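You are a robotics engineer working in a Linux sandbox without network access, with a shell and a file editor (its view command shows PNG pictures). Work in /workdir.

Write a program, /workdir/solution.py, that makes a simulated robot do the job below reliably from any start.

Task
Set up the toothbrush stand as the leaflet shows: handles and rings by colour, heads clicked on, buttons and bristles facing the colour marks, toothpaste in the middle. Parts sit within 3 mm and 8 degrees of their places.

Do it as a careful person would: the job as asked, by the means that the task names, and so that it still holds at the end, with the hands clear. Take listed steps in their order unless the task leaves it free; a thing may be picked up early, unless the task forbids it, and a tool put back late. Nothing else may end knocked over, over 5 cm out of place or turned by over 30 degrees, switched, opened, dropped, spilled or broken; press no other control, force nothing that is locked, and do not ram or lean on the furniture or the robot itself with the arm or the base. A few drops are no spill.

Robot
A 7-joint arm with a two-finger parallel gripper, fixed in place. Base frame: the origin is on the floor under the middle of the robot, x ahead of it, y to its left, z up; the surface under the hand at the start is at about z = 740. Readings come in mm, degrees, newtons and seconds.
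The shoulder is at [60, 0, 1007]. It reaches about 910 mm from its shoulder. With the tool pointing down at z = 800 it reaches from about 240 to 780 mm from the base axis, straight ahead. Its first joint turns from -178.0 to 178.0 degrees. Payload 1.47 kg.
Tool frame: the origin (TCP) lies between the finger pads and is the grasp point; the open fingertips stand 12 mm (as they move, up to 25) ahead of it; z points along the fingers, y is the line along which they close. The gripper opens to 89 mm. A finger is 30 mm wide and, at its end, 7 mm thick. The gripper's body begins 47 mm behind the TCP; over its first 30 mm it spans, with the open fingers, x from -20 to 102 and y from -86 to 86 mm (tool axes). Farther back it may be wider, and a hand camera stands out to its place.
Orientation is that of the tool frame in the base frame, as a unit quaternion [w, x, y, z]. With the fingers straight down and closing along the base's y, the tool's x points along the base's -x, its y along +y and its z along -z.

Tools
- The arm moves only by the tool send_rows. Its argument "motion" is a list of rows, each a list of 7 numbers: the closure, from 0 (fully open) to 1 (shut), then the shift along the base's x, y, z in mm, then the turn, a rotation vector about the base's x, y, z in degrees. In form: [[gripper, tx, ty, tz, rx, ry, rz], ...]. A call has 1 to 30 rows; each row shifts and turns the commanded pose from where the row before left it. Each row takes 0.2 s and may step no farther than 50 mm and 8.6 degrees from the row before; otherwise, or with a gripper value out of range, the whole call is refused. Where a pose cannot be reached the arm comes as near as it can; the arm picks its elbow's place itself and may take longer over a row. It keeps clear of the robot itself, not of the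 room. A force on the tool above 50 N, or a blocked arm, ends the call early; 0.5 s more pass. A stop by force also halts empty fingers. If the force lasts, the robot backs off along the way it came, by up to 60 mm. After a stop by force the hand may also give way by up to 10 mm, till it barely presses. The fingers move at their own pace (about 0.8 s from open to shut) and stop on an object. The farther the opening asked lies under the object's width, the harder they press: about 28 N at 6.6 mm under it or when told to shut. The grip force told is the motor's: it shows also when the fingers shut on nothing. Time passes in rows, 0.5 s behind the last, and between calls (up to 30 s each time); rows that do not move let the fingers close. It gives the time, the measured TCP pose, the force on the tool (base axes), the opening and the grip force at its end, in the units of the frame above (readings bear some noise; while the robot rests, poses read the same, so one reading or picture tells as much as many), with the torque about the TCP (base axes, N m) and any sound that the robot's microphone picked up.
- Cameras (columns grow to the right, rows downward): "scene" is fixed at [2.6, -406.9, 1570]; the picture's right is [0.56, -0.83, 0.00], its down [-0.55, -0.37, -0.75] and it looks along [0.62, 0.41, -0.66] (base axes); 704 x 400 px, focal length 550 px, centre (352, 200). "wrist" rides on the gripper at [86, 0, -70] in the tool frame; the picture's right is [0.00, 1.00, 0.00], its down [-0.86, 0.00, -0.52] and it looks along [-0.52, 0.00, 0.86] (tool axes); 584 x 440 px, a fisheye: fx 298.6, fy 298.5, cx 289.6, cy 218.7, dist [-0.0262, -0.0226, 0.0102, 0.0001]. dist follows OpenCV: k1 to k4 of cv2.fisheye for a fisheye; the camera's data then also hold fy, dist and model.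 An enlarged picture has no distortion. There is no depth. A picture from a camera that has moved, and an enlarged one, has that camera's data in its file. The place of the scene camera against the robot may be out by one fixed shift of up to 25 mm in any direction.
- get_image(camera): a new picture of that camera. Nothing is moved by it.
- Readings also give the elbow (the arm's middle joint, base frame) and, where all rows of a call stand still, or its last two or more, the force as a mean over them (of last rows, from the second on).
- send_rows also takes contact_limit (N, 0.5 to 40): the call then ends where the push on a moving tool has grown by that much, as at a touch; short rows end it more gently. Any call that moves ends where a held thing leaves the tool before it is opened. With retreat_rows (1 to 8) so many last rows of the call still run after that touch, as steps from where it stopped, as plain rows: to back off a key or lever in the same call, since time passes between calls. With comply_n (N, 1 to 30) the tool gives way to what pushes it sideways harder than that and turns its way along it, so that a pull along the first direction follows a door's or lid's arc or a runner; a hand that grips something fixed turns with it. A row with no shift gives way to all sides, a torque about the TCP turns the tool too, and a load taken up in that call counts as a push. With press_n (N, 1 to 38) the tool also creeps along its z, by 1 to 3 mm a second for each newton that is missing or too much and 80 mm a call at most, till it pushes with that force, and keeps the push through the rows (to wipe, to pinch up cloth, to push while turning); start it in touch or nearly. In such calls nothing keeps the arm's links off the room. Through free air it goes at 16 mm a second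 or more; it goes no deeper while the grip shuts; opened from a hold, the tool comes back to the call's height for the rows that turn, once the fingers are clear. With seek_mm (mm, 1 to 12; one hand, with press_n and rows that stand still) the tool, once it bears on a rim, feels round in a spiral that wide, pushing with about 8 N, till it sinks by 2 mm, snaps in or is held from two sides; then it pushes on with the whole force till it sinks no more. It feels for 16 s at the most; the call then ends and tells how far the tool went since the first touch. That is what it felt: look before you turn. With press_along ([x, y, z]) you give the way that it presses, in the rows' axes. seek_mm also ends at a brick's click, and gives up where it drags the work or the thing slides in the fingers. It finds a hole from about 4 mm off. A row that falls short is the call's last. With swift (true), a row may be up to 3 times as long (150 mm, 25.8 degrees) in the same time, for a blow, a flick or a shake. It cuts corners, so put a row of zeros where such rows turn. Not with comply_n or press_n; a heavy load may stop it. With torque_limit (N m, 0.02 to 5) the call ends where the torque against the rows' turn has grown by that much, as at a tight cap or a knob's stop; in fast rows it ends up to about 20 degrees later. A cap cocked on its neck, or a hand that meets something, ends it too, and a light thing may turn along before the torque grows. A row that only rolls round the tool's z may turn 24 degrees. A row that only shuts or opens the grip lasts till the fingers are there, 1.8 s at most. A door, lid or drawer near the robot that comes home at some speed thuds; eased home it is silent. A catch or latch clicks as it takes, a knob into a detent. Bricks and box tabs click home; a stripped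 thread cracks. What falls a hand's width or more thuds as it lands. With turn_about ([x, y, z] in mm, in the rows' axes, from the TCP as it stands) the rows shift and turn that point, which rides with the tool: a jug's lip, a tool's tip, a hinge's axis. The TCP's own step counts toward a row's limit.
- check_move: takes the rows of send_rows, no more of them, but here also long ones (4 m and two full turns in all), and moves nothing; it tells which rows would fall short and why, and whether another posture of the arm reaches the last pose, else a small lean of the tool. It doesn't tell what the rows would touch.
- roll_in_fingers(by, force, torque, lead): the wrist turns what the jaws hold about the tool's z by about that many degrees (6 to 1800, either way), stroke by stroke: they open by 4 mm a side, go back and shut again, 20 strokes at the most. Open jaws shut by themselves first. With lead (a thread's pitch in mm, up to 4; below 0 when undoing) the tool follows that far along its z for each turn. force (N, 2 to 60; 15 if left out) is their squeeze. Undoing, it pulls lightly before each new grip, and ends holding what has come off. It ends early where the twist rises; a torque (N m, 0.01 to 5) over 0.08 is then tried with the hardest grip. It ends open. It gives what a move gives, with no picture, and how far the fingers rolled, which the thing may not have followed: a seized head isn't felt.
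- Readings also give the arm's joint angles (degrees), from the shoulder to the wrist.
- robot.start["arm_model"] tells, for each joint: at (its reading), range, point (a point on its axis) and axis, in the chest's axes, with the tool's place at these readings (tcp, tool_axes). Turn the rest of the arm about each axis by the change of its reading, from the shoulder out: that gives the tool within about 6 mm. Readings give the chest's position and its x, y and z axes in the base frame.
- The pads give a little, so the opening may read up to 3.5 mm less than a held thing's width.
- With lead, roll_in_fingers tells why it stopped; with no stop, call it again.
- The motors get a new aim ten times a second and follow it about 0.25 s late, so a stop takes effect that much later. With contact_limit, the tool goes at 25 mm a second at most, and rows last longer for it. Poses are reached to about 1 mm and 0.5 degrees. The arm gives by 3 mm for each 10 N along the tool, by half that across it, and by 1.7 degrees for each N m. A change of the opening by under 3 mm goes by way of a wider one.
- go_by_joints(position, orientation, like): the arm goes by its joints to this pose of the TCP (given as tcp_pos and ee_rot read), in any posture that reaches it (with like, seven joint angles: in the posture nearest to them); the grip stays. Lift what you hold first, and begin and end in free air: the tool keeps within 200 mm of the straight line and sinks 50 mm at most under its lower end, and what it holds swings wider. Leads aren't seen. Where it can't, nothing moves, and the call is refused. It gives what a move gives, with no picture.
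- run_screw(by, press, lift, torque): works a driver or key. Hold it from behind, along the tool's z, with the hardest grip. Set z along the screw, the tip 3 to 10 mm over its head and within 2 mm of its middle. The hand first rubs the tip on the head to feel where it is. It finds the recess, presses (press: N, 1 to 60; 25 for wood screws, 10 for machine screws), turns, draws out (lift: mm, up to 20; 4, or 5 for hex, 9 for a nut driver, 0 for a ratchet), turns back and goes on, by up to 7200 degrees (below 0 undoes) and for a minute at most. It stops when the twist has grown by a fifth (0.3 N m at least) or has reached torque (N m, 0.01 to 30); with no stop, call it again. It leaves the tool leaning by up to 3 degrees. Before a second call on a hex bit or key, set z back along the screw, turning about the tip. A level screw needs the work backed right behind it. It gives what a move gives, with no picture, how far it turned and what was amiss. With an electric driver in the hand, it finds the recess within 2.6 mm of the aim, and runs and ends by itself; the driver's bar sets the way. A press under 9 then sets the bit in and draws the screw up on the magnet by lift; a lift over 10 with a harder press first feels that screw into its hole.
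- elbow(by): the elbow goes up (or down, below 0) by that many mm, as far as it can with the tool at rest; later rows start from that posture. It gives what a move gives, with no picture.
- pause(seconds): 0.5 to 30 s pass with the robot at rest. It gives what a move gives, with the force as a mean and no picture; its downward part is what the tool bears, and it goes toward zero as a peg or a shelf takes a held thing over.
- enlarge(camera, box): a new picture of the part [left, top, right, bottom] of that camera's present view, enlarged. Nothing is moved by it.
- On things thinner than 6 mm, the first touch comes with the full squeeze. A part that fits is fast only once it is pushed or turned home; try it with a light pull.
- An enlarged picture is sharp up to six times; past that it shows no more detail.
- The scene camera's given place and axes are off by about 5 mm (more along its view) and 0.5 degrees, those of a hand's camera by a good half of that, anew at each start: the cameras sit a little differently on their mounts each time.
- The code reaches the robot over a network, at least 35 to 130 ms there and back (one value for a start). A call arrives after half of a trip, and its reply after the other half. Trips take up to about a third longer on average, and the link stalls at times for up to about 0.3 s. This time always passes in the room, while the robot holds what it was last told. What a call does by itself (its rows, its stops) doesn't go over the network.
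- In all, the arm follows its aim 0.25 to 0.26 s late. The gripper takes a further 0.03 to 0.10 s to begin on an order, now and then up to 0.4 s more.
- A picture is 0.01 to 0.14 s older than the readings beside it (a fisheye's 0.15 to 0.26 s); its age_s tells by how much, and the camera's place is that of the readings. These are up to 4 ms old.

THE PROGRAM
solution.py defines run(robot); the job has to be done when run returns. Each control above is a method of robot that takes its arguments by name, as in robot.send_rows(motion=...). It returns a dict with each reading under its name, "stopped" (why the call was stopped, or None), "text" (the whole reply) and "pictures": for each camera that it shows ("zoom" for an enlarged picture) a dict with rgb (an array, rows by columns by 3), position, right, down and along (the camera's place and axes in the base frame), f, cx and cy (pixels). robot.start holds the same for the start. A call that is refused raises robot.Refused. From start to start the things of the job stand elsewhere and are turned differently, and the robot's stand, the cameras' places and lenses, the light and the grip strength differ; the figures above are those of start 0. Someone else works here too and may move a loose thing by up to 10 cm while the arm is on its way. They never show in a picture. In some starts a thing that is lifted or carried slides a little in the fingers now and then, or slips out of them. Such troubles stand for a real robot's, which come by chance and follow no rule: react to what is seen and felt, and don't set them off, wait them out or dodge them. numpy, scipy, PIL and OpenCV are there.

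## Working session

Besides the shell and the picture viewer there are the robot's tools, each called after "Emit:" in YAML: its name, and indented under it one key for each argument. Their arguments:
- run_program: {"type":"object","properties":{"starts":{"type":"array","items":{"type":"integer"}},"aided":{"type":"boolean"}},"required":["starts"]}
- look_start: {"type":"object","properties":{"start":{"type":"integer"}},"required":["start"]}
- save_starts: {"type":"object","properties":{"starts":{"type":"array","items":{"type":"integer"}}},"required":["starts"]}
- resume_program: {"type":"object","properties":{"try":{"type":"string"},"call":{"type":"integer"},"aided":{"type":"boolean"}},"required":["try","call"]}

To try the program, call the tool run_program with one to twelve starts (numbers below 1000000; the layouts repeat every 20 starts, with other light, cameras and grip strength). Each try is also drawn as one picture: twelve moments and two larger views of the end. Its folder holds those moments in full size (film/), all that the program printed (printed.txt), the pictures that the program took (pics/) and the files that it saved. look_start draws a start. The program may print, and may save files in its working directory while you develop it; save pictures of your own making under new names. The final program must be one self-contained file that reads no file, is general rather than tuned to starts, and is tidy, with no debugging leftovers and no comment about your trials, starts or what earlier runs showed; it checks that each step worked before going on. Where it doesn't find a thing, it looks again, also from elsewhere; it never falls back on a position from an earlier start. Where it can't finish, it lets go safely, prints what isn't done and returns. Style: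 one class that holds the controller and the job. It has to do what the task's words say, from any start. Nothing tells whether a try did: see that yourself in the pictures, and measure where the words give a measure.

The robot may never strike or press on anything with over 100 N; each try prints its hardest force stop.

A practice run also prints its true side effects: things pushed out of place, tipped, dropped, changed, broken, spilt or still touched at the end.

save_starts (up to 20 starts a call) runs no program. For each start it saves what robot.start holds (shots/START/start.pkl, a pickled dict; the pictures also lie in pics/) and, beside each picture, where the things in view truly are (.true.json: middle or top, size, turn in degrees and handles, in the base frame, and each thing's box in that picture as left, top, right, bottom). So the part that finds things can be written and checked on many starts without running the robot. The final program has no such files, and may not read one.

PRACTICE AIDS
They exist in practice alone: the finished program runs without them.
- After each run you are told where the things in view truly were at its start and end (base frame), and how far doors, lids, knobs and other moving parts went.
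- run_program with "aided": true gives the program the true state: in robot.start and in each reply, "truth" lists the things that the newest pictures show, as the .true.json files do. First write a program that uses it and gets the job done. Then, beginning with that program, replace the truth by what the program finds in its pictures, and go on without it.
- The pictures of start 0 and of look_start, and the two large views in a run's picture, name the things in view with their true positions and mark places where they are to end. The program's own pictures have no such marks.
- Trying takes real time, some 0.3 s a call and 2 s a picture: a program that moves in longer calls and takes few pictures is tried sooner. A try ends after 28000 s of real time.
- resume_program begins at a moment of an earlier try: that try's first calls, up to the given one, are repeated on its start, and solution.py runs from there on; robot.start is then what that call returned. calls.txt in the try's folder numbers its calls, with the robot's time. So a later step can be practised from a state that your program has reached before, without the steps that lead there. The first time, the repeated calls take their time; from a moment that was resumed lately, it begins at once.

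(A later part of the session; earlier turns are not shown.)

```bash
cd /workdir; for s in 31 49 32; do echo == $s; grep -v '^   \.' runs/025_start$s/log.txt | grep -A200 -m1 '^HEM' | grep -v 'handle on stand\|^G \|^FIT\|^H[0-9]\|^CAL\|stand  P' | cut -c1-190 | head -75; done
```

```text
== 31
HEM orange ring 28 [698.4 174.7 767.9]
PRINT Setback: hemmed in on purpose.
S71 orange ring  -1.00 False ?
S72 orange ring  0.90 [692.3 176.3 740. ] err [-0.7  0.3  0.5] yaw 0 tilt 0/0
M74 orange ring  P64 f1823 ok q 0.86 0.78 moved [-0.2  0.1 -0. ] [ 0.  0. -0.]  err [-1.   0.5  0.5] yaw 0 tilt 0/0
PLAN orange ring to orange handle lean 55 slant 0 cost 6.1 [757.4 163.  902.1]
M76 orange ring  P66 f1826 ok q 0.89 0.73 moved [-0.  -0.6 -0. ] [ 0.  0. -0.]  err [-1.  -0.1  0.5] yaw 0 tilt 0/0
M85 orange ring on handle P69 f1821 ok q 0.78 0.72 moved [-0.1  0.2 -0.4] [-0.   0.2 -0. ]  err [-0.6  0.4  0.1] yaw 0 tilt 0/0
M87 purple ring  P70 f1821 ok q 0.95 0.77 moved [ 0.3  2.3 -0. ] [-0.  0.  0.]  err [-0.6  0.6  0.5] yaw 0 tilt 0/0
PLAN purple ring to purple handle lean 15 slant 0 cost 1.4 [755.8 101.4 902.1]
M89 purple ring  P72 f1826 ok q 0.86 0.73 moved [ 0.5 -0.6 -0. ] [ 0. -0. -0.]  err [-0.1  0.   0.5] yaw 0 tilt 0/0
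HEM purple ring 40 [712.6 -35.5 802.2]
PRINT Setback: hemmed in on purpose.
S92 purple ring  -1.00 False ?
S93 purple ring  -1.00 False ?
S94 purple ring propped 0.89 [714.7 -33.5 766.6] err [-0.9  0.6  3.1] yaw 0 tilt 56/0
M96 purple ring  P88 f1823 ok q 0.89 0.79 moved [ 3.1  0.5 -5.7] [-6.8 24.6  1.7]  err [ 0.8  0.8 -3.9] yaw 0 tilt 149/0
M98 purple ring  P89 f1821 ok q 0.52 0.77 moved [ 0.1 -0.3  3.1] [0.9 9.7 2.5]  err [ 0.2  0.6 -1.1] yaw 0 tilt 158/0
S99 purple ring propped -1.00 False ?
M101 purple ring  P90 f1821 ok q 0.67 0.86 moved [0.9 0.2 2.4] [-9.6 19.7  0.5]  err [-0.4  0.   1. ] yaw 0 tilt 180/0
PLAN purple ring NONE
PRINT Setback: the purple ring can't be gripped where it is.
M105 purple ring  P93 f1823 ok q 0.85 0.77 moved [-2.  -0.  -1.3] [  0.5 -28.5  -0.4]  err [-0.2  0.   0.2] yaw 0 tilt 152/0
M107 purple ring  P94 f1821 ok q 0.86 0.84 moved [1.9 0.  1.1] [-0.4 27.4  1.9]  err [-0.4  0.   0.8] yaw 0 tilt 179/0
PLAN purple ring NONE
PRINT Setback: the purple ring can't be gripped where it is.
M109 red ring  P96 f1823 ok q 0.81 0.76 moved [ 0.5  2.9 -0. ] [-0. -0.  0.]  err [0.4 0.3 0.5] yaw 0 tilt 0/0
PLAN red ring to red handle lean 15 slant 0 cost 1.0 [747.  -92.3 902.1]
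M111 red ring  P98 f1823 ok q 0.88 0.73 moved [ 0.1 -0.6 -0. ] [ 0. -0. -0.]  err [ 0.5 -0.3  0.5] yaw 0 tilt 0/0
HEM red ring 40 [722.1  89.8 801.5]
PRINT Setback: hemmed in on purpose.
S114 red ring  -1.00 False ?
S115 red ring  0.13 [803.9 -23.9 750. ] err [  77.6 -112.3  -16. ] yaw 0 tilt 90/0
S116 red ring propped 0.89 [722.5  87.9 760.9] err [ 0.   1.2 -0.6] yaw 0 tilt 6/0
M118 red ring  P114 f1823 ok q 0.87 0.78 moved [ 1.5  0.8 -8. ] [3.3 4.7 1. ]  err [ 1.9  1.7 -8.6] yaw 0 tilt 1/0
M120 red ring  P115 f1823 ok q 0.89 0.86 moved [-2.3 -0.7  8.4] [-1.2  1.8 -0.2]  err [-0.3  1.1 -0.1] yaw 0 tilt 1/0
PLAN red ring NONE
DRAG red ring [721.7  88.1 761.4] [681.5  87.5 761.4] lean 50
M122 red ring  P117 f1823 ok q 0.59 0.65 moved [12.3  0.4 -3.4] [-2.6  0.9  0.4]  err [-1.1  0.2 18.5] yaw 0 tilt 3/0
S123 red ring propped 0.72 [693.9  87.  750.5] err [-0.9 -0.1 10.9] yaw 0 tilt 12/0
M124 red ring  P117 f1823 ok q 0.74 0.77 moved [  1.4   1.  -10.5] [11.3 -3.3  0. ]  err [0.2 0.  0.5] yaw 0 tilt 0/0
M125 red ring  P117 f1823 ok q 0.74 0.77 moved [ 0. -0.  0.] [ 0.  0. -0.]  err [0.2 0.  0.5] yaw 0 tilt 0/0
PLAN red ring NONE
DRAG red ring [695.2  88.  740. ] [655.3  87.4 740. ] lean 50
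M127 red ring  P119 f1826 ok q 0.74 0.75 moved [3.9 2.7 0. ] [-0.  0. -0.]  err [-0.8  0.1  0.5] yaw 0 tilt 0/0
PLAN red ring to red handle lean 15 slant 0 cost 0.9 [747.4 -92.1 902. ]
M129 red ring  P121 f1826 ok q 0.86 0.72 moved [ 0. -0. -0.] [ 0. -0. -0.]  err [-0.8  0.1  0.5] yaw 0 tilt 0/0
M138 red ring on handle P124 f1823 ok q 0.86 0.74 moved [ 0.3 -0.2  0.5] [-0.  -0.1  0. ]  err [-0.4  0.7  1.1] yaw 0 tilt 0/0
M140 teal ring  P125 f1823 ok q 0.95 0.73 moved [-0.5  1.9 -0. ] [ 0. -0. -0.]  err [ 0.3 -0.4  0.5] yaw 0 tilt 0/0
PLAN teal ring to teal handle lean 15 slant 0 cost 1.3 [749.9 -29.9 902.1]
M142 teal ring  P127 f1826 ok q 0.57 0.68 moved [-0.7  0.4 -0. ] [-0.  0. -0.]  err [-0.4 -0.1  0.5] yaw 0 tilt 0/0
HEM teal ring 28 [691.6   8.  768. ]
PRINT Setback: hemmed in on purpose.
S145 teal ring  -1.00 False ?
S146 teal ring  0.87 [691.8   7.5 740. ] err [-0.2  0.5  0.5] yaw 0 tilt 0/0
M148 teal ring  P143 f1821 ok q 0.71 0.76 moved [ 0.4  0.4 -0. ] [0. 0. 0.]  err [0.2 0.8 0.5] yaw 0 tilt 0/0
PLAN teal ring NONE
DRAG teal ring [692.2   7.8 740. ] [652.5   8.  740. ] lean 50
M150 teal ring  P145 f1823 ok q 0.71 0.73 moved [4.5 1.9 0. ] [-0.  0.  0.]  err [ 0.1 -0.1  0.5] yaw 0 tilt 0/0
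PLAN teal ring to teal handle lean 15 slant 0 cost 0.9 [749.9 -30.2 902.1]
M152 teal ring  P147 f1826 ok q 0.59 0.66 moved [-0.3  0.  -0. ] [ 0. -0.  0.]  err [-0.2 -0.   0.5] yaw 0 tilt 0/0
M163 teal ring on handle P150 f1823 ok q 0.84 0.70 moved [0.4 0.3 0.6] [-0.  -0.3 -0. ]  err [-0.1  0.1  1.1] yaw 0 tilt 0/0
M167 purple ring  P152 f1823 ok q 0.85 0.76 moved [-2.3  0.3  1.2] [ -1.  -27.3   0.6]  err [-0.7  0.2  2.5] yaw 0 tilt 152/0
M169 purple ring  P153 f1823 ok q 0.78 0.84 moved [ 2.3 -0.  -1.2] [ 0.2 27.8  0.8]  err [-0.5  0.2  0.7] yaw 0 tilt 180/0
PLAN purple ring NONE
PRINT Setback: the purple ring can't be gripped where it is.
M173 purple ring  P156 f1821 ok q 0.89 0.78 moved [ 1.   0.1 -2.2] [ 1.   0.6 -0.1]  err [ 0.5  0.4 -1.5] yaw 0 tilt 179/0
M175 purple ring  P157 f1823 ok q 0.84 0.84 moved [-0.6  0.1  2.3] [-1.5  0.6 -0. ]  err [-0.2  0.3  0.8] yaw 0 tilt 179/0
PLAN purple ring NONE
PRINT Setback: the purple ring can't be gripped where it is.
M179 purple ring  P160 f1823 ok q 0.90 0.79 moved [ 2.3  0.1 -9. ] [0.3 1.  0. ]  err [ 2.   0.5 -8.2] yaw 0 tilt 178/0
M181 purple ring  P161 f1823 ok q 0.86 0.85 moved [-2.2 -0.   8.2] [-0.1 -1.1  0. ]  err [-0.2  0.4 -0. ] yaw 0 tilt 179/0
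PLAN purple ring NONE
PRINT Setback: the purple ring can't be gripped where it is.
M185 purple ring  P164 f1823 ok q 0.88 0.79 moved [ 0.9  0.  -4.3] [ 0.4 -2.5 -0.4]  err [ 0.9  0.5 -4.3] yaw 0 tilt 178/0
== 49
HEM red ring 28 [595.4  74.6 766.1]
PRINT Setback: hemmed in on purpose.
S80 red ring  -1.00 False ?
S81 red ring  0.87 [594.2  76.9 740. ] err [ 0.2 -0.1  0.5] yaw 0 tilt 0/0
M83 red ring  P71 f1823 ok q 0.79 0.78 moved [ 0.3  0.1 -0. ] [-0. -0. -0.]  err [0.5 0.  0.5] yaw 0 tilt 0/0
PLAN red ring NONE
DRAG red ring [594.5  77.  740. ] [556.4  68.2 740. ] lean 35
M85 red ring  P73 f1826 ok q 0.79 0.76 moved [7.7 0.6 0. ] [ 0. -0. -0.]  err [ 1.1 -0.1  0.5] yaw 0 tilt 0/0
PLAN red ring to red handle lean 15 slant 0 cost 1.1 [ 744.1 -152.9  902.1]
M87 red ring  P75 f1826 ok q 0.87 0.68 moved [-0.7  0.3 -0. ] [-0. -0. -0.]  err [0.4 0.1 0.5] yaw 0 tilt 0/0
M96 red ring on handle P78 f1821 ok q 0.88 0.73 moved [0.5 0.4 0.1] [-0.1  0.1 -0. ]  err [0.4 0.7 0.6] yaw 0 tilt 0/0
M98 teal ring  P79 f1823 ok q 0.96 0.70 moved [ 2.9  4.7 -0. ] [-0. -0. -0.]  err [ 1.3 -0.5  0.5] yaw 0 tilt 0/0
PLAN teal ring to teal handle lean 15 slant 0 cost 1.0 [723.2 -94.5 902.1]
M100 teal ring  P81 f1823 ok q 0.58 0.61 moved [-0.3 -0.2 -0. ] [ 0.  0. -0.]  err [ 1.  -0.7  0.5] yaw 0 tilt 0/0
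HEM teal ring 40 [ 691.3 -114.3  802.4]
PRINT Setback: hemmed in on purpose.
S103 teal ring  -1.00 False ?
S104 teal ring  -1.00 False ?
S105 teal ring propped 0.91 [ 691.7 -114.1  771.3] err [0.6 0.9 0.8] yaw 0 tilt 179/0
M107 teal ring  P97 f1823 ok q 0.94 0.81 moved [-0.3 -0.  -7.1] [ 2.9 -1.1  0.1]  err [ 0.3  0.6 -6.4] yaw 0 tilt 3/0
M109 teal ring  P98 f1823 ok q 0.90 0.85 moved [-0.2 -0.3  5.8] [-3.1 -0.3 -0.2]  err [ 0.1  0.6 -0.6] yaw 0 tilt 1/0
PLAN teal ring to teal handle lean 45 slant 0 cost 5.0 [722.9 -94.8 902.1]
M111 teal ring  P100 f1826 ok q 0.78 0.76 moved [ 0.9  0.4 -1.7] [ 3.9 -2.4  0.1]  err [ 0.8  0.7 -2.3] yaw 0 tilt 5/0
M120 teal ring on handle P103 f1823 ok q 0.78 0.67 moved [ 0.  -0.1 -0.3] [0.1 0.  0. ]  err [0.7 0.2 0.2] yaw 0 tilt 0/0
M122 purple ring  P104 f1823 ok q 0.96 0.74 moved [ 4.3  4.  -0. ] [-0. -0.  0.]  err [0.6 0.1 0.5] yaw 0 tilt 0/0
PLAN purple ring to purple handle lean 15 slant 0 cost 1.1 [676.8  29.1 902.1]
M124 purple ring  P106 f1823 ok q 0.76 0.75 moved [-0.5 -0.2 -0. ] [ 0.  0. -0.]  err [ 0.1 -0.1  0.5] yaw 0 tilt 0/0
HEM purple ring 40 [652.7   3.5 802.4]
PRINT Setback: hemmed in on purpose.
S127 purple ring  -1.00 False ?
S128 purple ring  -1.00 False ?
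S129 purple ring propped 0.93 [653.4   3.9 762. ] err [ 0.1 -0.2  0.5] yaw 0 tilt 3/0
M131 purple ring  P122 f1823 ok q 0.93 0.81 moved [ 0.6 -0.  -7.9] [-0.6  0.8  0. ]  err [ 0.8 -0.2 -7.5] yaw 0 tilt 2/0
M133 purple ring  P123 f1823 ok q 0.89 0.82 moved [-0.6 -0.1  6.9] [-0.8  2.9  0.1]  err [ 0.5 -0.2 -0.6] yaw 0 tilt 1/0
PLAN purple ring to purple handle lean 55 slant 0 cost 7.4 [677.1  29.  902.1]
M135 purple ring  P125 f1826 ok q 0.92 0.78 moved [ 0.2  0.2 -1.2] [-0.9  1.2 -0. ]  err [ 0.7 -0.  -1.8] yaw 0 tilt 2/0
M144 purple ring on handle P128 f1823 ok q 0.85 0.75 moved [-0.1  0.1 -0.4] [-0.1  0.1  0. ]  err [0.4 0.1 0.1] yaw 0 tilt 0/0
M146 orange ring  P129 f1823 ok q 0.92 0.78 moved [ 3.2  4.3 -0. ] [-0. -0. -0.]  err [1.3 0.5 0.5] yaw 0 tilt 0/0
PLAN orange ring to orange handle lean 15 slant 0 cost 1.2 [655.2  85.8 902.1]
M148 orange ring  P131 f1823 ok q 0.95 0.73 moved [-0.4 -0.5 -0. ] [ 0. -0.  0.]  err [ 0.9 -0.   0.5] yaw 0 tilt 0/0
HEM orange ring 28 [654.9 -81.6 767.8]
PRINT Setback: hemmed in on purpose.
S151 orange ring  -1.00 False ?
S152 orange ring  0.88 [655.  -81.5 740. ] err [0.  0.5 0.5] yaw 0 tilt 0/0
M154 orange ring  P147 f1826 ok q 0.88 0.79 moved [ 0.1 -0.2 -0. ] [ 0.  0. -0.]  err [0.2 0.3 0.5] yaw 0 tilt 0/0
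PLAN orange ring NONE
DRAG orange ring [655.2 -81.7 740. ] [616.4 -92.2 740. ] lean 50
M156 orange ring  P149 f1821 ok q 0.95 0.79 moved [ 5.2 -1.4  0. ] [-0. -0.  0.]  err [ 0.6 -0.5  0.5] yaw 0 tilt 0/0
PLAN orange ring to orange handle lean 15 slant 0 cost 1.0 [655.2  86.  902.1]
M158 orange ring  P151 f1826 ok q 0.95 0.74 moved [-0.4 -0.1 -0. ] [ 0. -0.  0.]  err [ 0.2 -0.6  0.5] yaw 0 tilt 0/0
M169 orange ring on handle P154 f1823 ok q 0.82 0.67 moved [0.3 0.2 0.5] [ 0.2 -0.2 -0. ]  err [-0.3 -0.1  1. ] yaw 0 tilt 0/0
END real 1124 cpu 173 calls 525 pics 155 clock 892
== 32
HEM red ring 28 [525.4 -55.9 767. ]
PRINT Setback: hemmed in on purpose.
S79 red ring  -1.00 False ?
S80 red ring  0.77 [526.4 -57.  750. ] err [ 0.4  0.8 -0. ] yaw 0 tilt 90/90
M82 red ring  P64 f1821 ok q 0.83 0.74 moved [-0.   0.5 -0.1] [-0.3 -0.6 -5.5]  err [ 0.1  1.  -0. ] yaw 0 tilt 89/90
M84 red ring  P65 f1823 ok q 0.86 0.82 moved [-0.1  0.   0.3] [0.2 0.3 0.2]  err [0.  1.  0.2] yaw 0 tilt 90/90
PLAN red ring to table lean 78 slant -60 cost 17.4 [ 454.9 -183.7  750. ]
M86 red ring  P67 f1826 ok q 0.90 0.66 moved [ 0.3 -0.5 -0.3] [-0.  -0.  -0.5]  err [ 0.4  0.5 -0. ] yaw 0 tilt 90/90
PRINT Setback: the fingers missed the red ring.
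M90 red ring  P69 f1823 ok q 0.88 0.58 moved [10.4 -1.1  0. ] [-0.5  0.4 29. ]  err [0.6 0.5 1. ] yaw 0 tilt 90/90
M92 red ring  P70 f1823 ok q 0.81 0.64 moved [-0.2 -0.1 -0. ] [-0.  -0.2  0.9]  err [0.4 0.5 1. ] yaw 0 tilt 90/90
PLAN red ring to table lean 118 slant 60 cost 20.9 [ 454.9 -188.2  750. ]
M94 red ring  P72 f1826 ok q 0.83 0.62 moved [-0.  -0.9 -0. ] [0.1 0.7 0.5]  err [ 0.4 -0.4  0.9] yaw 0 tilt 90/90
PRINT Setback: the fingers missed the red ring.
M96 teal ring  P73 f1823 ok q 0.62 0.72 moved [-2.2  0.4 -0. ] [ 0. -0. -0.]  err [0.7 0.4 0.5] yaw 0 tilt 0/0
PLAN teal ring to teal handle lean 15 slant 0 cost 0.9 [725.9   3.  902. ]
M98 teal ring  P75 f1823 ok q 0.58 0.66 moved [-0.8 -0.3 -0. ] [-0.  0.  0.]  err [-0.1  0.1  0.5] yaw 0 tilt 0/0
HEM teal ring 40 [734.1 -33.6 801.5]
PRINT Setback: hemmed in on purpose.
S101 teal ring  -1.00 False ?
S102 teal ring  -1.00 False ?
S103 teal ring propped 0.85 [734.2 -31.3 761.6] err [0.3 1.7 0. ] yaw 0 tilt 12/0
M105 teal ring  P91 f1821 ok q 0.87 0.81 moved [ 2.2 -0.5 -9.8] [-12.2   0.9   1. ]  err [ 2.5  2.2 -9.7] yaw 0 tilt 2/0
M107 teal ring  P92 f1823 ok q 0.76 0.85 moved [-2.7 -0.6 10. ] [-0.2 -0.3 -0.3]  err [-0.2  1.6  0.3] yaw 0 tilt 1/0
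PLAN teal ring to teal handle lean 63 slant 0 cost 13.3 [726.1   3.1 902.1]
M109 teal ring  P94 f1823 ok q 0.95 0.70 moved [-0.1 -0.1 -1.4] [-1.9 -1.1  0.1]  err [-0.4  1.6 -1.1] yaw 0 tilt 2/0
M120 teal ring on handle P97 f1823 ok q 0.79 0.69 moved [ 0.3 -0.4  0.1] [0.5 0.2 0. ]  err [-0.7  0.9  0.6] yaw 0 tilt 0/0
M122 purple ring  P98 f1823 ok q 0.82 0.73 moved [-2.6  0.4 -0. ] [ 0.  0. -0.]  err [0.6 0.4 0.5] yaw 0 tilt 0/0
PLAN purple ring to purple handle lean 15 slant 0 cost 1.0 [595.2   4.8 902. ]
M124 purple ring  P100 f1826 ok q 0.80 0.76 moved [-0.9  0.  -0. ] [-0. -0. -0.]  err [-0.3  0.4  0.5] yaw 0 tilt 0/0
HEM purple ring 40 [607.8 -26.8 801.4]
PRINT Setback: hemmed in on purpose.
S127 purple ring  -1.00 False ?
S128 purple ring  -1.00 False ?
S129 purple ring propped -1.00 False ?
S130 purple ring  -1.00 False ?
S131 purple ring propped -1.00 False ?
PRINT Setback: the purple ring is nowhere to be seen.
S134 purple ring  -1.00 False ?
S135 purple ring  -1.00 False ?
S136 purple ring propped 0.88 [605.9 -25.5 771.1] err [0.2 0.6 0.6] yaw 0 tilt 176/0
M138 purple ring  P147 f1823 ok q 0.89 0.80 moved [-0.1 -0.  -7.2] [-0.7  3.1 -0.1]  err [ 0.3  0.7 -6.7] yaw 0 tilt 2/0
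M140 purple ring  P148 f1823 ok q 0.84 0.83 moved [-0.3 -0.   6.9] [-0.2 -0.1 -0. ]  err [0.  0.7 0.3] yaw 0 tilt 1/0
PLAN purple ring to purple handle lean 45 slant 0 cost 6.3 [595.4   4.8 902.1]
M142 purple ring  P150 f1826 ok q 0.92 0.78 moved [-0.5 -0.7 -1.8] [-2.3  0.9 -0. ]  err [-0.5  0.1 -1.5] yaw 0 tilt 1/0
PRINT Setback: the purple handle isn't where it was.
M152 orange ring  P153 f1823 ok q 0.88 0.76 moved [-3.1 -0.5 -0. ] [ 0.  0. -0.]  err [0.3 0.5 0.5] yaw 0 tilt 0/0
PLAN orange ring to orange handle lean 15 slant 0 cost 1.2 [533.1   4.3 902.1]
M154 orange ring  P155 f1826 ok q 0.95 0.70 moved [ 0.3  0.6 -0. ] [-0. -0. -0.]  err [0.6 1.1 0.5] yaw 0 tilt 0/0
HEM orange ring 28 [689.7 -54.8 768.6]
PRINT Setback: hemmed in on purpose.
S157 orange ring  0.69 [689.3 -53.3 740. ] err [0.3 0.7 0.5] yaw 0 tilt 0/0
M159 orange ring  P159 f1823 ok q 0.83 0.78 moved [ 0.4 -0.  -0. ] [ 0.  0. -0.]  err [0.7 0.6 0.5] yaw 0 tilt 0/0
PLAN orange ring NONE
PRINT Setback: the orange ring can't be reached where it is.
M163 orange ring  P162 f1826 ok q 0.83 0.78 moved [ 0.1  0.1 -0. ] [-0.  0.  0.]  err [0.8 0.7 0.5] yaw 0 tilt 0/0
PLAN orange ring NONE
PRINT Setback: the orange ring can't be reached where it is.
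M167 red ring  P165 f1823 ok q 0.88 0.51 moved [-1.9 -7.5  0.1] [ -0.3  -0.2 -29.7]  err [-0.3  0.9 -0. ] yaw 0 tilt 90/90
M169 red ring  P166 f1823 ok q 0.87 0.71 moved [-0.1  0.1  0.1] [ 0.1 -0.1  0.2]  err [-0.4  1.   0.1] yaw 0 tilt 90/90
PLAN red ring to red handle lean 78 slant 0 cost 3.7 [787.8   2.7 902. ]
M171 red ring  P168 f1826 ok q 0.92 0.62 moved [-0.  -0.1 -0.1] [ 0.2  0.3 -0.3]  err [-0.5  0.9 -0.1] yaw 0 tilt 90/90
M180 red ring on handle P171 f1823 ok q 0.85 0.72 moved [0.3 0.3 0.1] [0.5 0.3 0. ]  err [-0.1  0.8  0.7] yaw 0 tilt 0/180
M184 purple ring  P173 f1823 ok q 0.94 0.74 moved [ 1.1  0.3 -0. ] [-0.  0.  0.]  err [0.1 1.4 0.5] yaw 0 tilt 0/0
PLAN purple ring to purple handle lean 15 slant 0 cost 1.2 [595.6   6.5 902. ]
M186 purple ring  P175 f1826 ok q 0.74 0.72 moved [-0.5 -0.4 -0. ] [ 0. -0.  0.]  err [-0.4  1.   0.5] yaw 0 tilt 0/0
M197 purple ring on handle P178 f1823 ok q 0.81 0.72 moved [-0.2  0.3 -0.1] [0.5 0.  0. ]  err [-0.2  0.9  0.4] yaw 0 tilt 0/0
M201 orange ring  P180 f1821 ok q 0.83 0.78 moved [ 0.3 -0.  -0. ] [ 0. -0. -0.]  err [1.1 0.7 0.5] yaw 0 tilt 0/0
PLAN orange ring NONE
PRINT Setback: the orange ring can't be reached where it is.
M205 orange ring  P183 f1823 ok q 0.83 0.77 moved [-0.3  0.2 -0. ] [ 0.  0. -0.]  err [0.8 0.9 0.5] yaw 0 tilt 0/0
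PLAN orange ring NONE
PRINT Setback: the orange ring can't be reached where it is.
M209 orange ring  P186 f1821 ok q 0.83 0.78 moved [ 0.  -0.1  0. ] [-0. -0. -0.]  err [0.8 0.8 0.5] yaw 0 tilt 0/0
PLAN orange ring NONE
```

```bash
cd /workdir; ls; wc -l src/*; cat dev/build.sh; cat src/a_shapes.py
```

```text
dev
pics
runs
shots
solution.py
src
src_015
src_019
src_021
start0
view
   366 src/a_shapes.py
   361 src/b_vision.py
   164 src/c_plans.py
   978 src/d_job.py
  1869 total
cd /workdir; cat src/[a-d]_*.py > solution.py; [ "$1" = final ] || cat dev/wrap.py >> solution.py; python -m py_compile solution.py; rm -rf __pycache__
"""Sets up the toothbrush stand: handles, rings, heads, then the toothpaste.

Every thing is a known shape whose pose is found with the wrist camera: first by
a search over colours, then by fitting its outline to enlarged pictures. Grasps
and paths are chosen with a model of the arm and the hand. Lengths are in mm,
angles in degrees, and poses are 4 x 4 matrices in the base frame.
"""
from functools import lru_cache
from types import SimpleNamespace

import cv2
import numpy as np
from scipy.optimize import linear_sum_assignment
from scipy.spatial import ConvexHull
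from scipy.spatial.transform import Rotation

# --------------------------------------------------------------------------- poses

UP = np.array([0.0, 0.0, 1.0])


def pose(position=(0, 0, 0), rotation=np.eye(3)):
    """One pose, or a stack of them."""
    position, rotation = np.asarray(position, float), np.asarray(rotation, float)
    result = np.zeros(np.broadcast_shapes(position.shape[:-1], rotation.shape[:-2]) + (4, 4))
    result[..., :3, :3], result[..., :3, 3], result[..., 3, 3] = rotation, position, 1
    return result


def turn(vector):
    """The rotation matrix of a rotation vector, or of each in a list."""
    return Rotation.from_rotvec(np.asarray(vector, float), degrees=True).as_matrix()


def spin(angle):
    return turn(np.multiply.outer(angle, UP))


def turn_between(first, second):
    """The rotation vector that takes the first pose's axes to the second's."""
    change = second[..., :3, :3] @ np.swapaxes(first[..., :3, :3], -1, -2)
    return Rotation.from_matrix(change).as_rotvec(degrees=True)


def shifted(start, by):
    return pose(start[..., :3, 3] + by, start[..., :3, :3])


def between(first, second, fractions):
    """Poses on the straight line from the first to the second."""
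    fractions = np.asarray(fractions, float)[:, None]
    return pose(first[:3, 3] + fractions * (second[:3, 3] - first[:3, 3]),
                turn(fractions * turn_between(first, second)) @ first[:3, :3])


def carried(frame, points):
    """Points given in a frame, or in each of a stack of frames, in base coordinates."""
    return points @ np.swapaxes(frame[..., :3, :3], -1, -2) + frame[..., None, :3, 3]


def length(vectors):
    return np.sqrt(np.sum(np.square(vectors), axis=-1))


def unit(vectors):
    return vectors / (length(vectors)[..., None] + 1e-12)


def bearing(vectors):
    return np.degrees(np.arctan2(vectors[..., 1], vectors[..., 0]))


def wrapped(angle):
    return (angle + 180) % 360 - 180


def tilt_of(frame):
    return np.degrees(np.arccos(np.clip(frame[..., 2, 2], -1, 1)))


def leaning(azimuth, lean):
    """Tool axes with the fingers leaning from straight down toward an azimuth, camera on top."""
    return spin(azimuth) @ turn(np.multiply.outer(lean, [0, -1, 0])) @ np.diag([1.0, -1.0, -1.0])


# --------------------------------------------------------------------------- the kit
# A thing's origin is the middle of its foot, z is up, and its front (marks, button,
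# bristles) is toward -y. It is drawn from convex pieces, and kept clear of as solids.

COLOURS = ("red", "teal", "purple", "orange")
SOCKETS = (-127.4, -65.7, 65.7, 127.4)
PEGS = (-69.0, -23.0, 23.0, 69.0)
STAND_TOP, SOCKET_FLOOR, SOCKET_RIM, RACK_TOP = 22.0, 22.0, 52.0, 10.0
SHOULDER, NECK_TOP, SHAFT_TOP = 140.0, 149.4, 167.4
BUTTON_Z, BRUSH_Z = 91.8, 64.7
LEAFLET_LEAN = 26.8


def circle(radius, z, corners=32, angles=None):
    angles = np.radians(np.arange(corners) * 360 / corners if angles is None else angles)
    return np.c_[radius * np.cos(angles), radius * np.sin(angles), np.full(len(angles), z)]


def turned(*profile, corners=32):
    """The corners of a turned piece, from (z, radius) pairs."""
    return np.concatenate([circle(radius, z, corners) for z, radius in profile])


def block(xs, ys, zs):
    return np.array([(x, y, z) for x in xs for y in ys for z in zs], float)


def facing_front(points, x, z):
    """Lays a turned piece down so that it points to the front, with its axis at x and z."""
    return np.c_[points[:, 0] + x, -points[:, 2], points[:, 1] + z]


def piece(colour, corners, weight=1.0, sharp=True):
    """The weight is its say in the search; only sharp outlines are fitted."""
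    return SimpleNamespace(colour=colour, corners=corners, weight=weight, sharp=sharp)


def column(colour, *profile, **options):
    return [piece(colour, turned(low, high), **options) for low, high in zip(profile, profile[1:])]


def handle_shape(colour):
    button = facing_front(turned((13.0, 5.5), (14.1, 4.8), (14.8, 2.9), (15.1, 0.5), corners=24), 0, 0)
    pieces = [piece("pale", turned((0, 12), (1.5, 13.5), (35, 13.5)), 0.3, False)]
    pieces += column(colour, (35, 13.5), (50, 13.5), (65, 13.5), (80, 13.5), (100, 13.5), (125, 12.5))
    pieces += [piece("white", button * [1, 1, 1.55] + [0, 0, BUTTON_Z], 2),
               piece("white", turned((125, 12.45), (139, 10.8), (SHOULDER, 9.8))),
               piece("white", turned((SHOULDER, 5.5), (148.4, 5.5), (NECK_TOP, 4.5))),
               piece("steel", turned((NECK_TOP, 2), (166, 2), (SHAFT_TOP, 1.1)), 0, False)]
    return pieces, [(0, 0, 13.5, 0, 125), (0, 0, 12, 125, SHOULDER), (0, 0, 5.5, SHOULDER, NECK_TOP),
                    (0, 0, 2.5, NECK_TOP, SHAFT_TOP)], []


def ring_shape(colour):
    section = ((0, 7.2), (0, 9.4), (0.6, 10), (8.4, 10), (9, 9.4), (9, 7.2), (8.3, 6.5), (0.7, 6.5))
    pieces = [piece(colour, np.concatenate([circle(r, z, angles=start + np.array([0, 7.5, 15]))
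                                            for z, r in section]))
              for start in range(0, 360, 15)]
    return pieces, [(0, 0, 10, 0, 9)], []


def head_shape(_):
    pieces = [piece("white", turned((0, 6.7), (0.5, 7.2), (10, 7.2)))]
    pieces += column("white", (10, 7.2), (25, 5.4), (40, 3.6), (58, 3.15))
    pieces += [piece("white", facing_front(turned((-3.5, 5.7), (-2.4, 6.75), (3.4, 6.75)), 0, BRUSH_Z)),
               piece("tufts", facing_front(turned((3.4, 4.4), (10.8, 4.4)), 0, BRUSH_Z), 0, False)]
    tuft = turned((3.4, 1.1), (10.8, 1.1), corners=6)
    for number, (x, z, _) in enumerate(circle(5.3, 0, 12)):
        colour, weight = ("bristle", 3) if number % 2 else ("tufts", 0)
        pieces.append(piece(colour, facing_front(tuft, x, BRUSH_Z + z), weight, weight > 0))
    return pieces, [(0, 0, 7.2, 0, 22), (0, 0, 5.5, 22, 40), (0, 0, 3.6, 40, 58), (0, -3.5, 9, 57.5, 72)], []


def paste_shape(_):
    pieces = [piece("pale", turned((0, 16.5), (1.5, 18), (31, 18)), 0.3, False)]
    pieces += column("green", (31, 18.05), (46, 18.05), weight=2)
    pieces += column("white", (46, 18), (68, 18), (90, 18), (112, 18))
    pieces += [piece("green", turned((112, 17.5), (128, 17.5), (138, 14.6), (140, 13), (142, 6)), 2)]
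    return pieces, [(0, 0, 18, 0, 142)], []


MARKS = np.array([block((x - 14, x + 14), (-39, -26), (STAND_TOP + 0.4, STAND_TOP + 0.6)) for x in SOCKETS])


def stand_shape(mark_colours):
    base = ((-160, 160), (-45, 45), (0, STAND_TOP))
    sockets = [(x, 0, 18.5, STAND_TOP, SOCKET_RIM) for x in SOCKETS] + [(0, 0, 23, STAND_TOP, 46)]
    pieces = [piece("dark", block((x, x + 40), *base[1:]), 1, False) for x in range(-160, 160, 40)]
    pieces += [piece("dark", turned((low, r), (high, r)) + [x, y, 0], 0.3, False) for x, y, r, low, high in sockets]
    pieces += [piece(colour, corners, 12) for corners, colour in zip(MARKS, mark_colours)]
    return pieces, sockets, [(np.eye(3), base)]


def rack_shape(_):
    base = ((-90, 90), (-25, 25), (0, RACK_TOP))
    pieces = [piece("blue", block((x, x + 30), *base[1:])) for x in range(-90, 90, 30)]
    return pieces, [(x, 0, 2, RACK_TOP, 22) for x in PEGS], [(np.eye(3), base)]


def leaflet_shape(_):
    """The strip of bare table in front of it belongs to its look."""
    lean = turn([-LEAFLET_LEAN, 0, 0])
    pieces = [piece("paper", block((x, x + 70), (0, 3), (z, z + 59.4)) @ lean.T, 1, False)
              for x in range(-210, 210, 70) for z in np.arange(5) * 59.4]
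    pieces += [piece("wood", block((x, x + 70), (-12, -2), (0, 0.1)), 15, False) for x in range(-210, 210, 70)]
    return pieces, [], [(lean, ((-230, 230), (-6, 60), (0, 300))), (np.eye(3), ((-230, 230), (-6, 193), (0, 5)))]


SHAPES = dict(handle=handle_shape, ring=ring_shape, head=head_shape, paste=paste_shape,
              stand=stand_shape, rack=rack_shape, leaflet=leaflet_shape)
# The diameter where a part is gripped and on which it lies, and its height.
WIDTH = dict(handle=27.0, ring=20.0, head=14.4, paste=36.0)
HEIGHT = dict(handle=SHAFT_TOP, ring=9.0, head=72.0, paste=142.0)
FRONTED = ("handle", "head")


def surface_probes(pieces, count=260):
    """Points spread over the outside of the pieces, with their normals and colours."""
    random = np.random.default_rng(0)
    hulls = [ConvexHull(part.corners) for part in pieces]
    total = sum(hull.area * part.weight for part, hull in zip(pieces, hulls))
    points, normals, colours = [], [], []
    for part, hull in zip(pieces, hulls):
        faces = part.corners[hull.simplices]
        areas = length(np.cross(faces[:, 1] - faces[:, 0], faces[:, 2] - faces[:, 0]))
        draws = int(8 * count * hull.area * part.weight / total)
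        chosen = random.choice(len(faces), draws, p=areas / areas.sum())
        spots = np.einsum("nk,nkd->nd", random.dirichlet(np.ones(3), draws), faces[chosen])
        outward = hull.equations[chosen, :3]
        bare = np.ones(draws, bool)
        for other in hulls:
            bare &= ((spots + 0.1 * outward) @ other.equations[:, :3].T + other.equations[:, 3]).max(axis=1) > 0
        points += list(spots[bare])
        normals += list(outward[bare])
        colours += [part.colour] * int(bare.sum())
    kept = random.permutation(len(points))[:count]
    return np.array(points)[kept], np.array(normals)[kept], np.array(colours)[kept]


@lru_cache(maxsize=None)
def shape_of(kind, colour=None):
    """Cylinders are (x, y, radius, low, high); boxes are (axes, ranges along them)."""
    pieces, cylinders, boxes = SHAPES[kind](colour)
    points, normals, colours = surface_probes(pieces)
    corners = np.concatenate([part.corners for part in pieces])
    middle = (corners.min(axis=0) + corners.max(axis=0)) / 2
    skin = [circle(radius, z, 6) + [x, y, 0] for x, y, radius, low, high in cylinders
            for z in np.linspace(low, high, int((high - low) / 14) + 2)]
    return SimpleNamespace(pieces=pieces, cylinders=cylinders, boxes=boxes, corners=corners, middle=middle,
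                           reach=length(corners - middle).max() + 60 * (kind == "leaflet"),
                           skin=np.concatenate(skin or [corners]), points=points, normals=normals, colours=colours)


def new_thing(kind, colour=None):
    """A thing sits at a seat in its host's frame, or on the table. A lost thing's pose is only a guess."""
    name = f"{colour} {kind}" if colour in COLOURS else kind
    return SimpleNamespace(kind=kind, colour=colour, name=name, shape=shape_of(kind, colour),
                           pose=None, host=None, seat=None, lost=True, faced=False, stops=0)


def rests_on(thing, base):
    return thing.host is not None and (thing.host is base or rests_on(thing.host, base))


def middle_of(thing):
    return carried(thing.pose, thing.shape.middle[None])[0]


def distance_to(thing, points):
    """Distances from points to a thing's cylinders and boxes; below zero within them."""
    local = (points - thing.pose[:3, 3]) @ thing.pose[:3, :3]
    least = np.full(points.shape[:-1], np.inf)
    for x, y, radius, low, high in thing.shape.cylinders:
        across = np.hypot(local[..., 0] - x, local[..., 1] - y) - radius
        along = np.maximum(low - local[..., 2], local[..., 2] - high)
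        gap = np.hypot(np.maximum(across, 0), np.maximum(along, 0)) + np.minimum(np.maximum(across, along), 0)
        least = np.minimum(least, gap)
    for axes, ranges in thing.shape.boxes:
        low, high = np.transpose(ranges)
        outside = np.maximum(low - local @ axes, local @ axes - high)
        least = np.minimum(least, length(np.maximum(outside, 0)) + np.minimum(outside.max(axis=-1), 0))
    return least


# --------------------------------------------------------------------------- the hand and the arm

FULL_OPENING = 89.0
FINGER_HALF_WIDTH = 15.0
WRIST_BACK = 247.0
LEAST_BEND = 38.0
CAMERA_PLACE = np.array([86.0, 0.0, -70.0])
CAMERA_AXES = np.array([[0, 1, 0], [-0.856, 0, -0.517], [-0.517, 0, 0.856]])


def finger_joints(opening):
    """The linkage of one finger as (y, z) in the tool frame: tip, inner joint, outer joint, knuckle."""
    swing = np.arcsin((opening / 2 - 9) / 55)
    outer = np.array([opening / 2 + 26, 55 * np.cos(swing) - 91])
    knuckle = np.array([35 + 51 * np.sin(swing + 0.43), 51 * np.cos(swing + 0.43) - 91])
    return outer + [-26, 61], outer + [-15, 15], outer, knuckle


def hand_pieces(opening):
    """The hand as the wrist camera sees it."""
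    tip, inner, outer, knuckle = finger_joints(opening)
    finger = [block((-16, 16), tip[0] + np.array([0.5, 7.5]), tip[1] + np.array([-40, 0])),
              block((-9, 9), tip[0] + np.array([7.5, 14.5]), tip[1] + np.array([-45, -8]))]
    for first, second, half_width in ((inner, outer, 9), (outer, knuckle, 7), (inner, (20, -76), 14)):
        finger.append(np.concatenate([circle(7.5, x, 8)[:, [2, 0, 1]] + [0, *joint]
                                      for x in (-half_width, half_width) for joint in (first, second)]))
    body = [block((-21, 25), (y, y + 26), (-60, -46)) for y in range(-52, 52, 26)]
    return [corners * [1, side, 1] for corners in finger for side in (1, -1)] + body


def hand_balls(opening):
    """The hand as rows of (x, y, z, radius), and how many of them, at the front, are finger plates."""
    tip, inner, outer, knuckle = finger_joints(opening)
    plate = [(x, tip[0] + y, tip[1] - z, 0) for x in (-15, -5, 5, 15) for y in (0, 7.5) for z in (0, 13, 26, 40)]
    links = [(x, tip[0] + 10.5, tip[1] - z, 4) for x in (-5, 5) for z in (12, 22, 32, 42)]
    for first, second, xs in ((inner, outer, (-2, 2)), (outer, knuckle, (0,)), (knuckle, (35, -91), (0,)),
                              (inner, (20, -76), (-7, 7))):
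        links += [(x, y, z, 7.5) for x in xs for y, z in np.linspace(first, second, 5)]
    fingers = [(x, side * y, z, r) for x, y, z, r in plate + links for side in (1, -1)]
    body = [(x, y, -57, 10) for x in (-14, 0, 14) for y in np.linspace(-41, 41, 7)]
    body += [(0, y * (51 - r), z, r) for z, r in ((-73, 28), (-90, 31), (-110, 34), (-135, 38)) for y in (-1, 0, 1)]
    body += [(0, 0, -165, 42), (0, -45, -166, 14), (0, 45, -166, 14)]
    body += [(-46, y, z, 13) for y in (-8, 8) for z in (-90, -101, -112)]
    body += [(91, 0, -83, 22)] + [(x, 0, z, 9) for x, z in np.linspace((42, -118), (74, -97), 4)]
    return np.array(fingers + body, float), 2 * len(plate)


def arm_chain(start):
    model, chest = start["arm_model"], pose(start["chest position"], np.transpose(start["chest axes"]))
    return SimpleNamespace(at=np.array(model["at"]), limits=np.array(model["range"]),
                           points=carried(chest, np.array(model["point"])),
                           axes=unit(np.array(model["axis"]) @ chest[:3, :3].T),
                           tool=chest @ pose(model["tcp"], np.transpose(model["tool_axes"])))


def forward(chain, joints):
    """For a stack of postures: the tool's poses, and a point on and the direction of each joint's axis."""
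    moved, points, axes = np.broadcast_to(np.eye(4), (len(joints), 4, 4)), [], []
    for point, axis, angle in zip(chain.points, chain.axes, (joints - chain.at).T):
        points.append(moved[:, :3, :3] @ point + moved[:, :3, 3])
        axes.append(moved[:, :3, :3] @ axis)
        rotation = turn(np.outer(angle, axis))
        moved = moved @ pose(point - rotation @ point, rotation)
    return moved @ chain.tool, np.stack(points, axis=1), np.stack(axes, axis=1)


def inverse(chain, targets):
    """Elbow-up postures for a stack of tool poses, and whether each is reached with room to spare."""
    heading = bearing(targets[:, :3, 3] - WRIST_BACK * targets[:, :3, 2] - chain.points[0])
    joints = np.tile([0.0, 20, 0, 100, 0, 50, 0], (len(targets), 1))
    joints[:, 0] = heading
    joints[:, 6] = wrapped(heading - bearing(-targets[:, :3, 1]) + 90)
    low, high = chain.limits.T + [[8], [-8]]
    low[3] = LEAST_BEND
    for step in range(24):
        tools, points, axes = forward(chain, joints)
        error = np.c_[targets[:, :3, 3] - tools[:, :3, 3], 300 * np.radians(turn_between(tools, targets))]
        jacobian = np.concatenate([np.cross(axes, tools[:, None, :3, 3] - points), 300 * axes], axis=2)
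        pull = np.zeros_like(joints)
        pull[:, 2] = -0.5 * np.radians(joints[:, 2]) * (step < 17)
        rest = error - np.einsum("njk,nj->nk", jacobian, pull)
        gram = np.swapaxes(jacobian, 1, 2) @ jacobian + 100 * np.eye(6)
        change = np.degrees(pull + (jacobian @ np.linalg.solve(gram, rest[..., None]))[..., 0])
        joints = np.clip(joints + change / np.maximum(1, np.abs(change).max(axis=1, keepdims=True) / 20), low, high)
    return joints, length(error) < 1


def arm_balls(chain, joints):
    """The wrist and the forearm as balls: their middles for each posture, and their radii."""
    tools, points, axes = forward(chain, joints)
    wrist, elbow = points[:, 5], points[:, 3]
    middles = [tools[:, :3, 3] - back * tools[:, :3, 2] for back in (195, 235, 260)]
    middles += [wrist + side * axes[:, 5] for side in (-35, 35)]
    middles += [wrist - back * axes[:, 4] for back in (50, 110, 170, 230, 290)] + [elbow]
    return np.stack(middles, axis=1), np.array([46, 48, 48, 50, 50, 66, 60, 56, 56, 60, 85.0])
```

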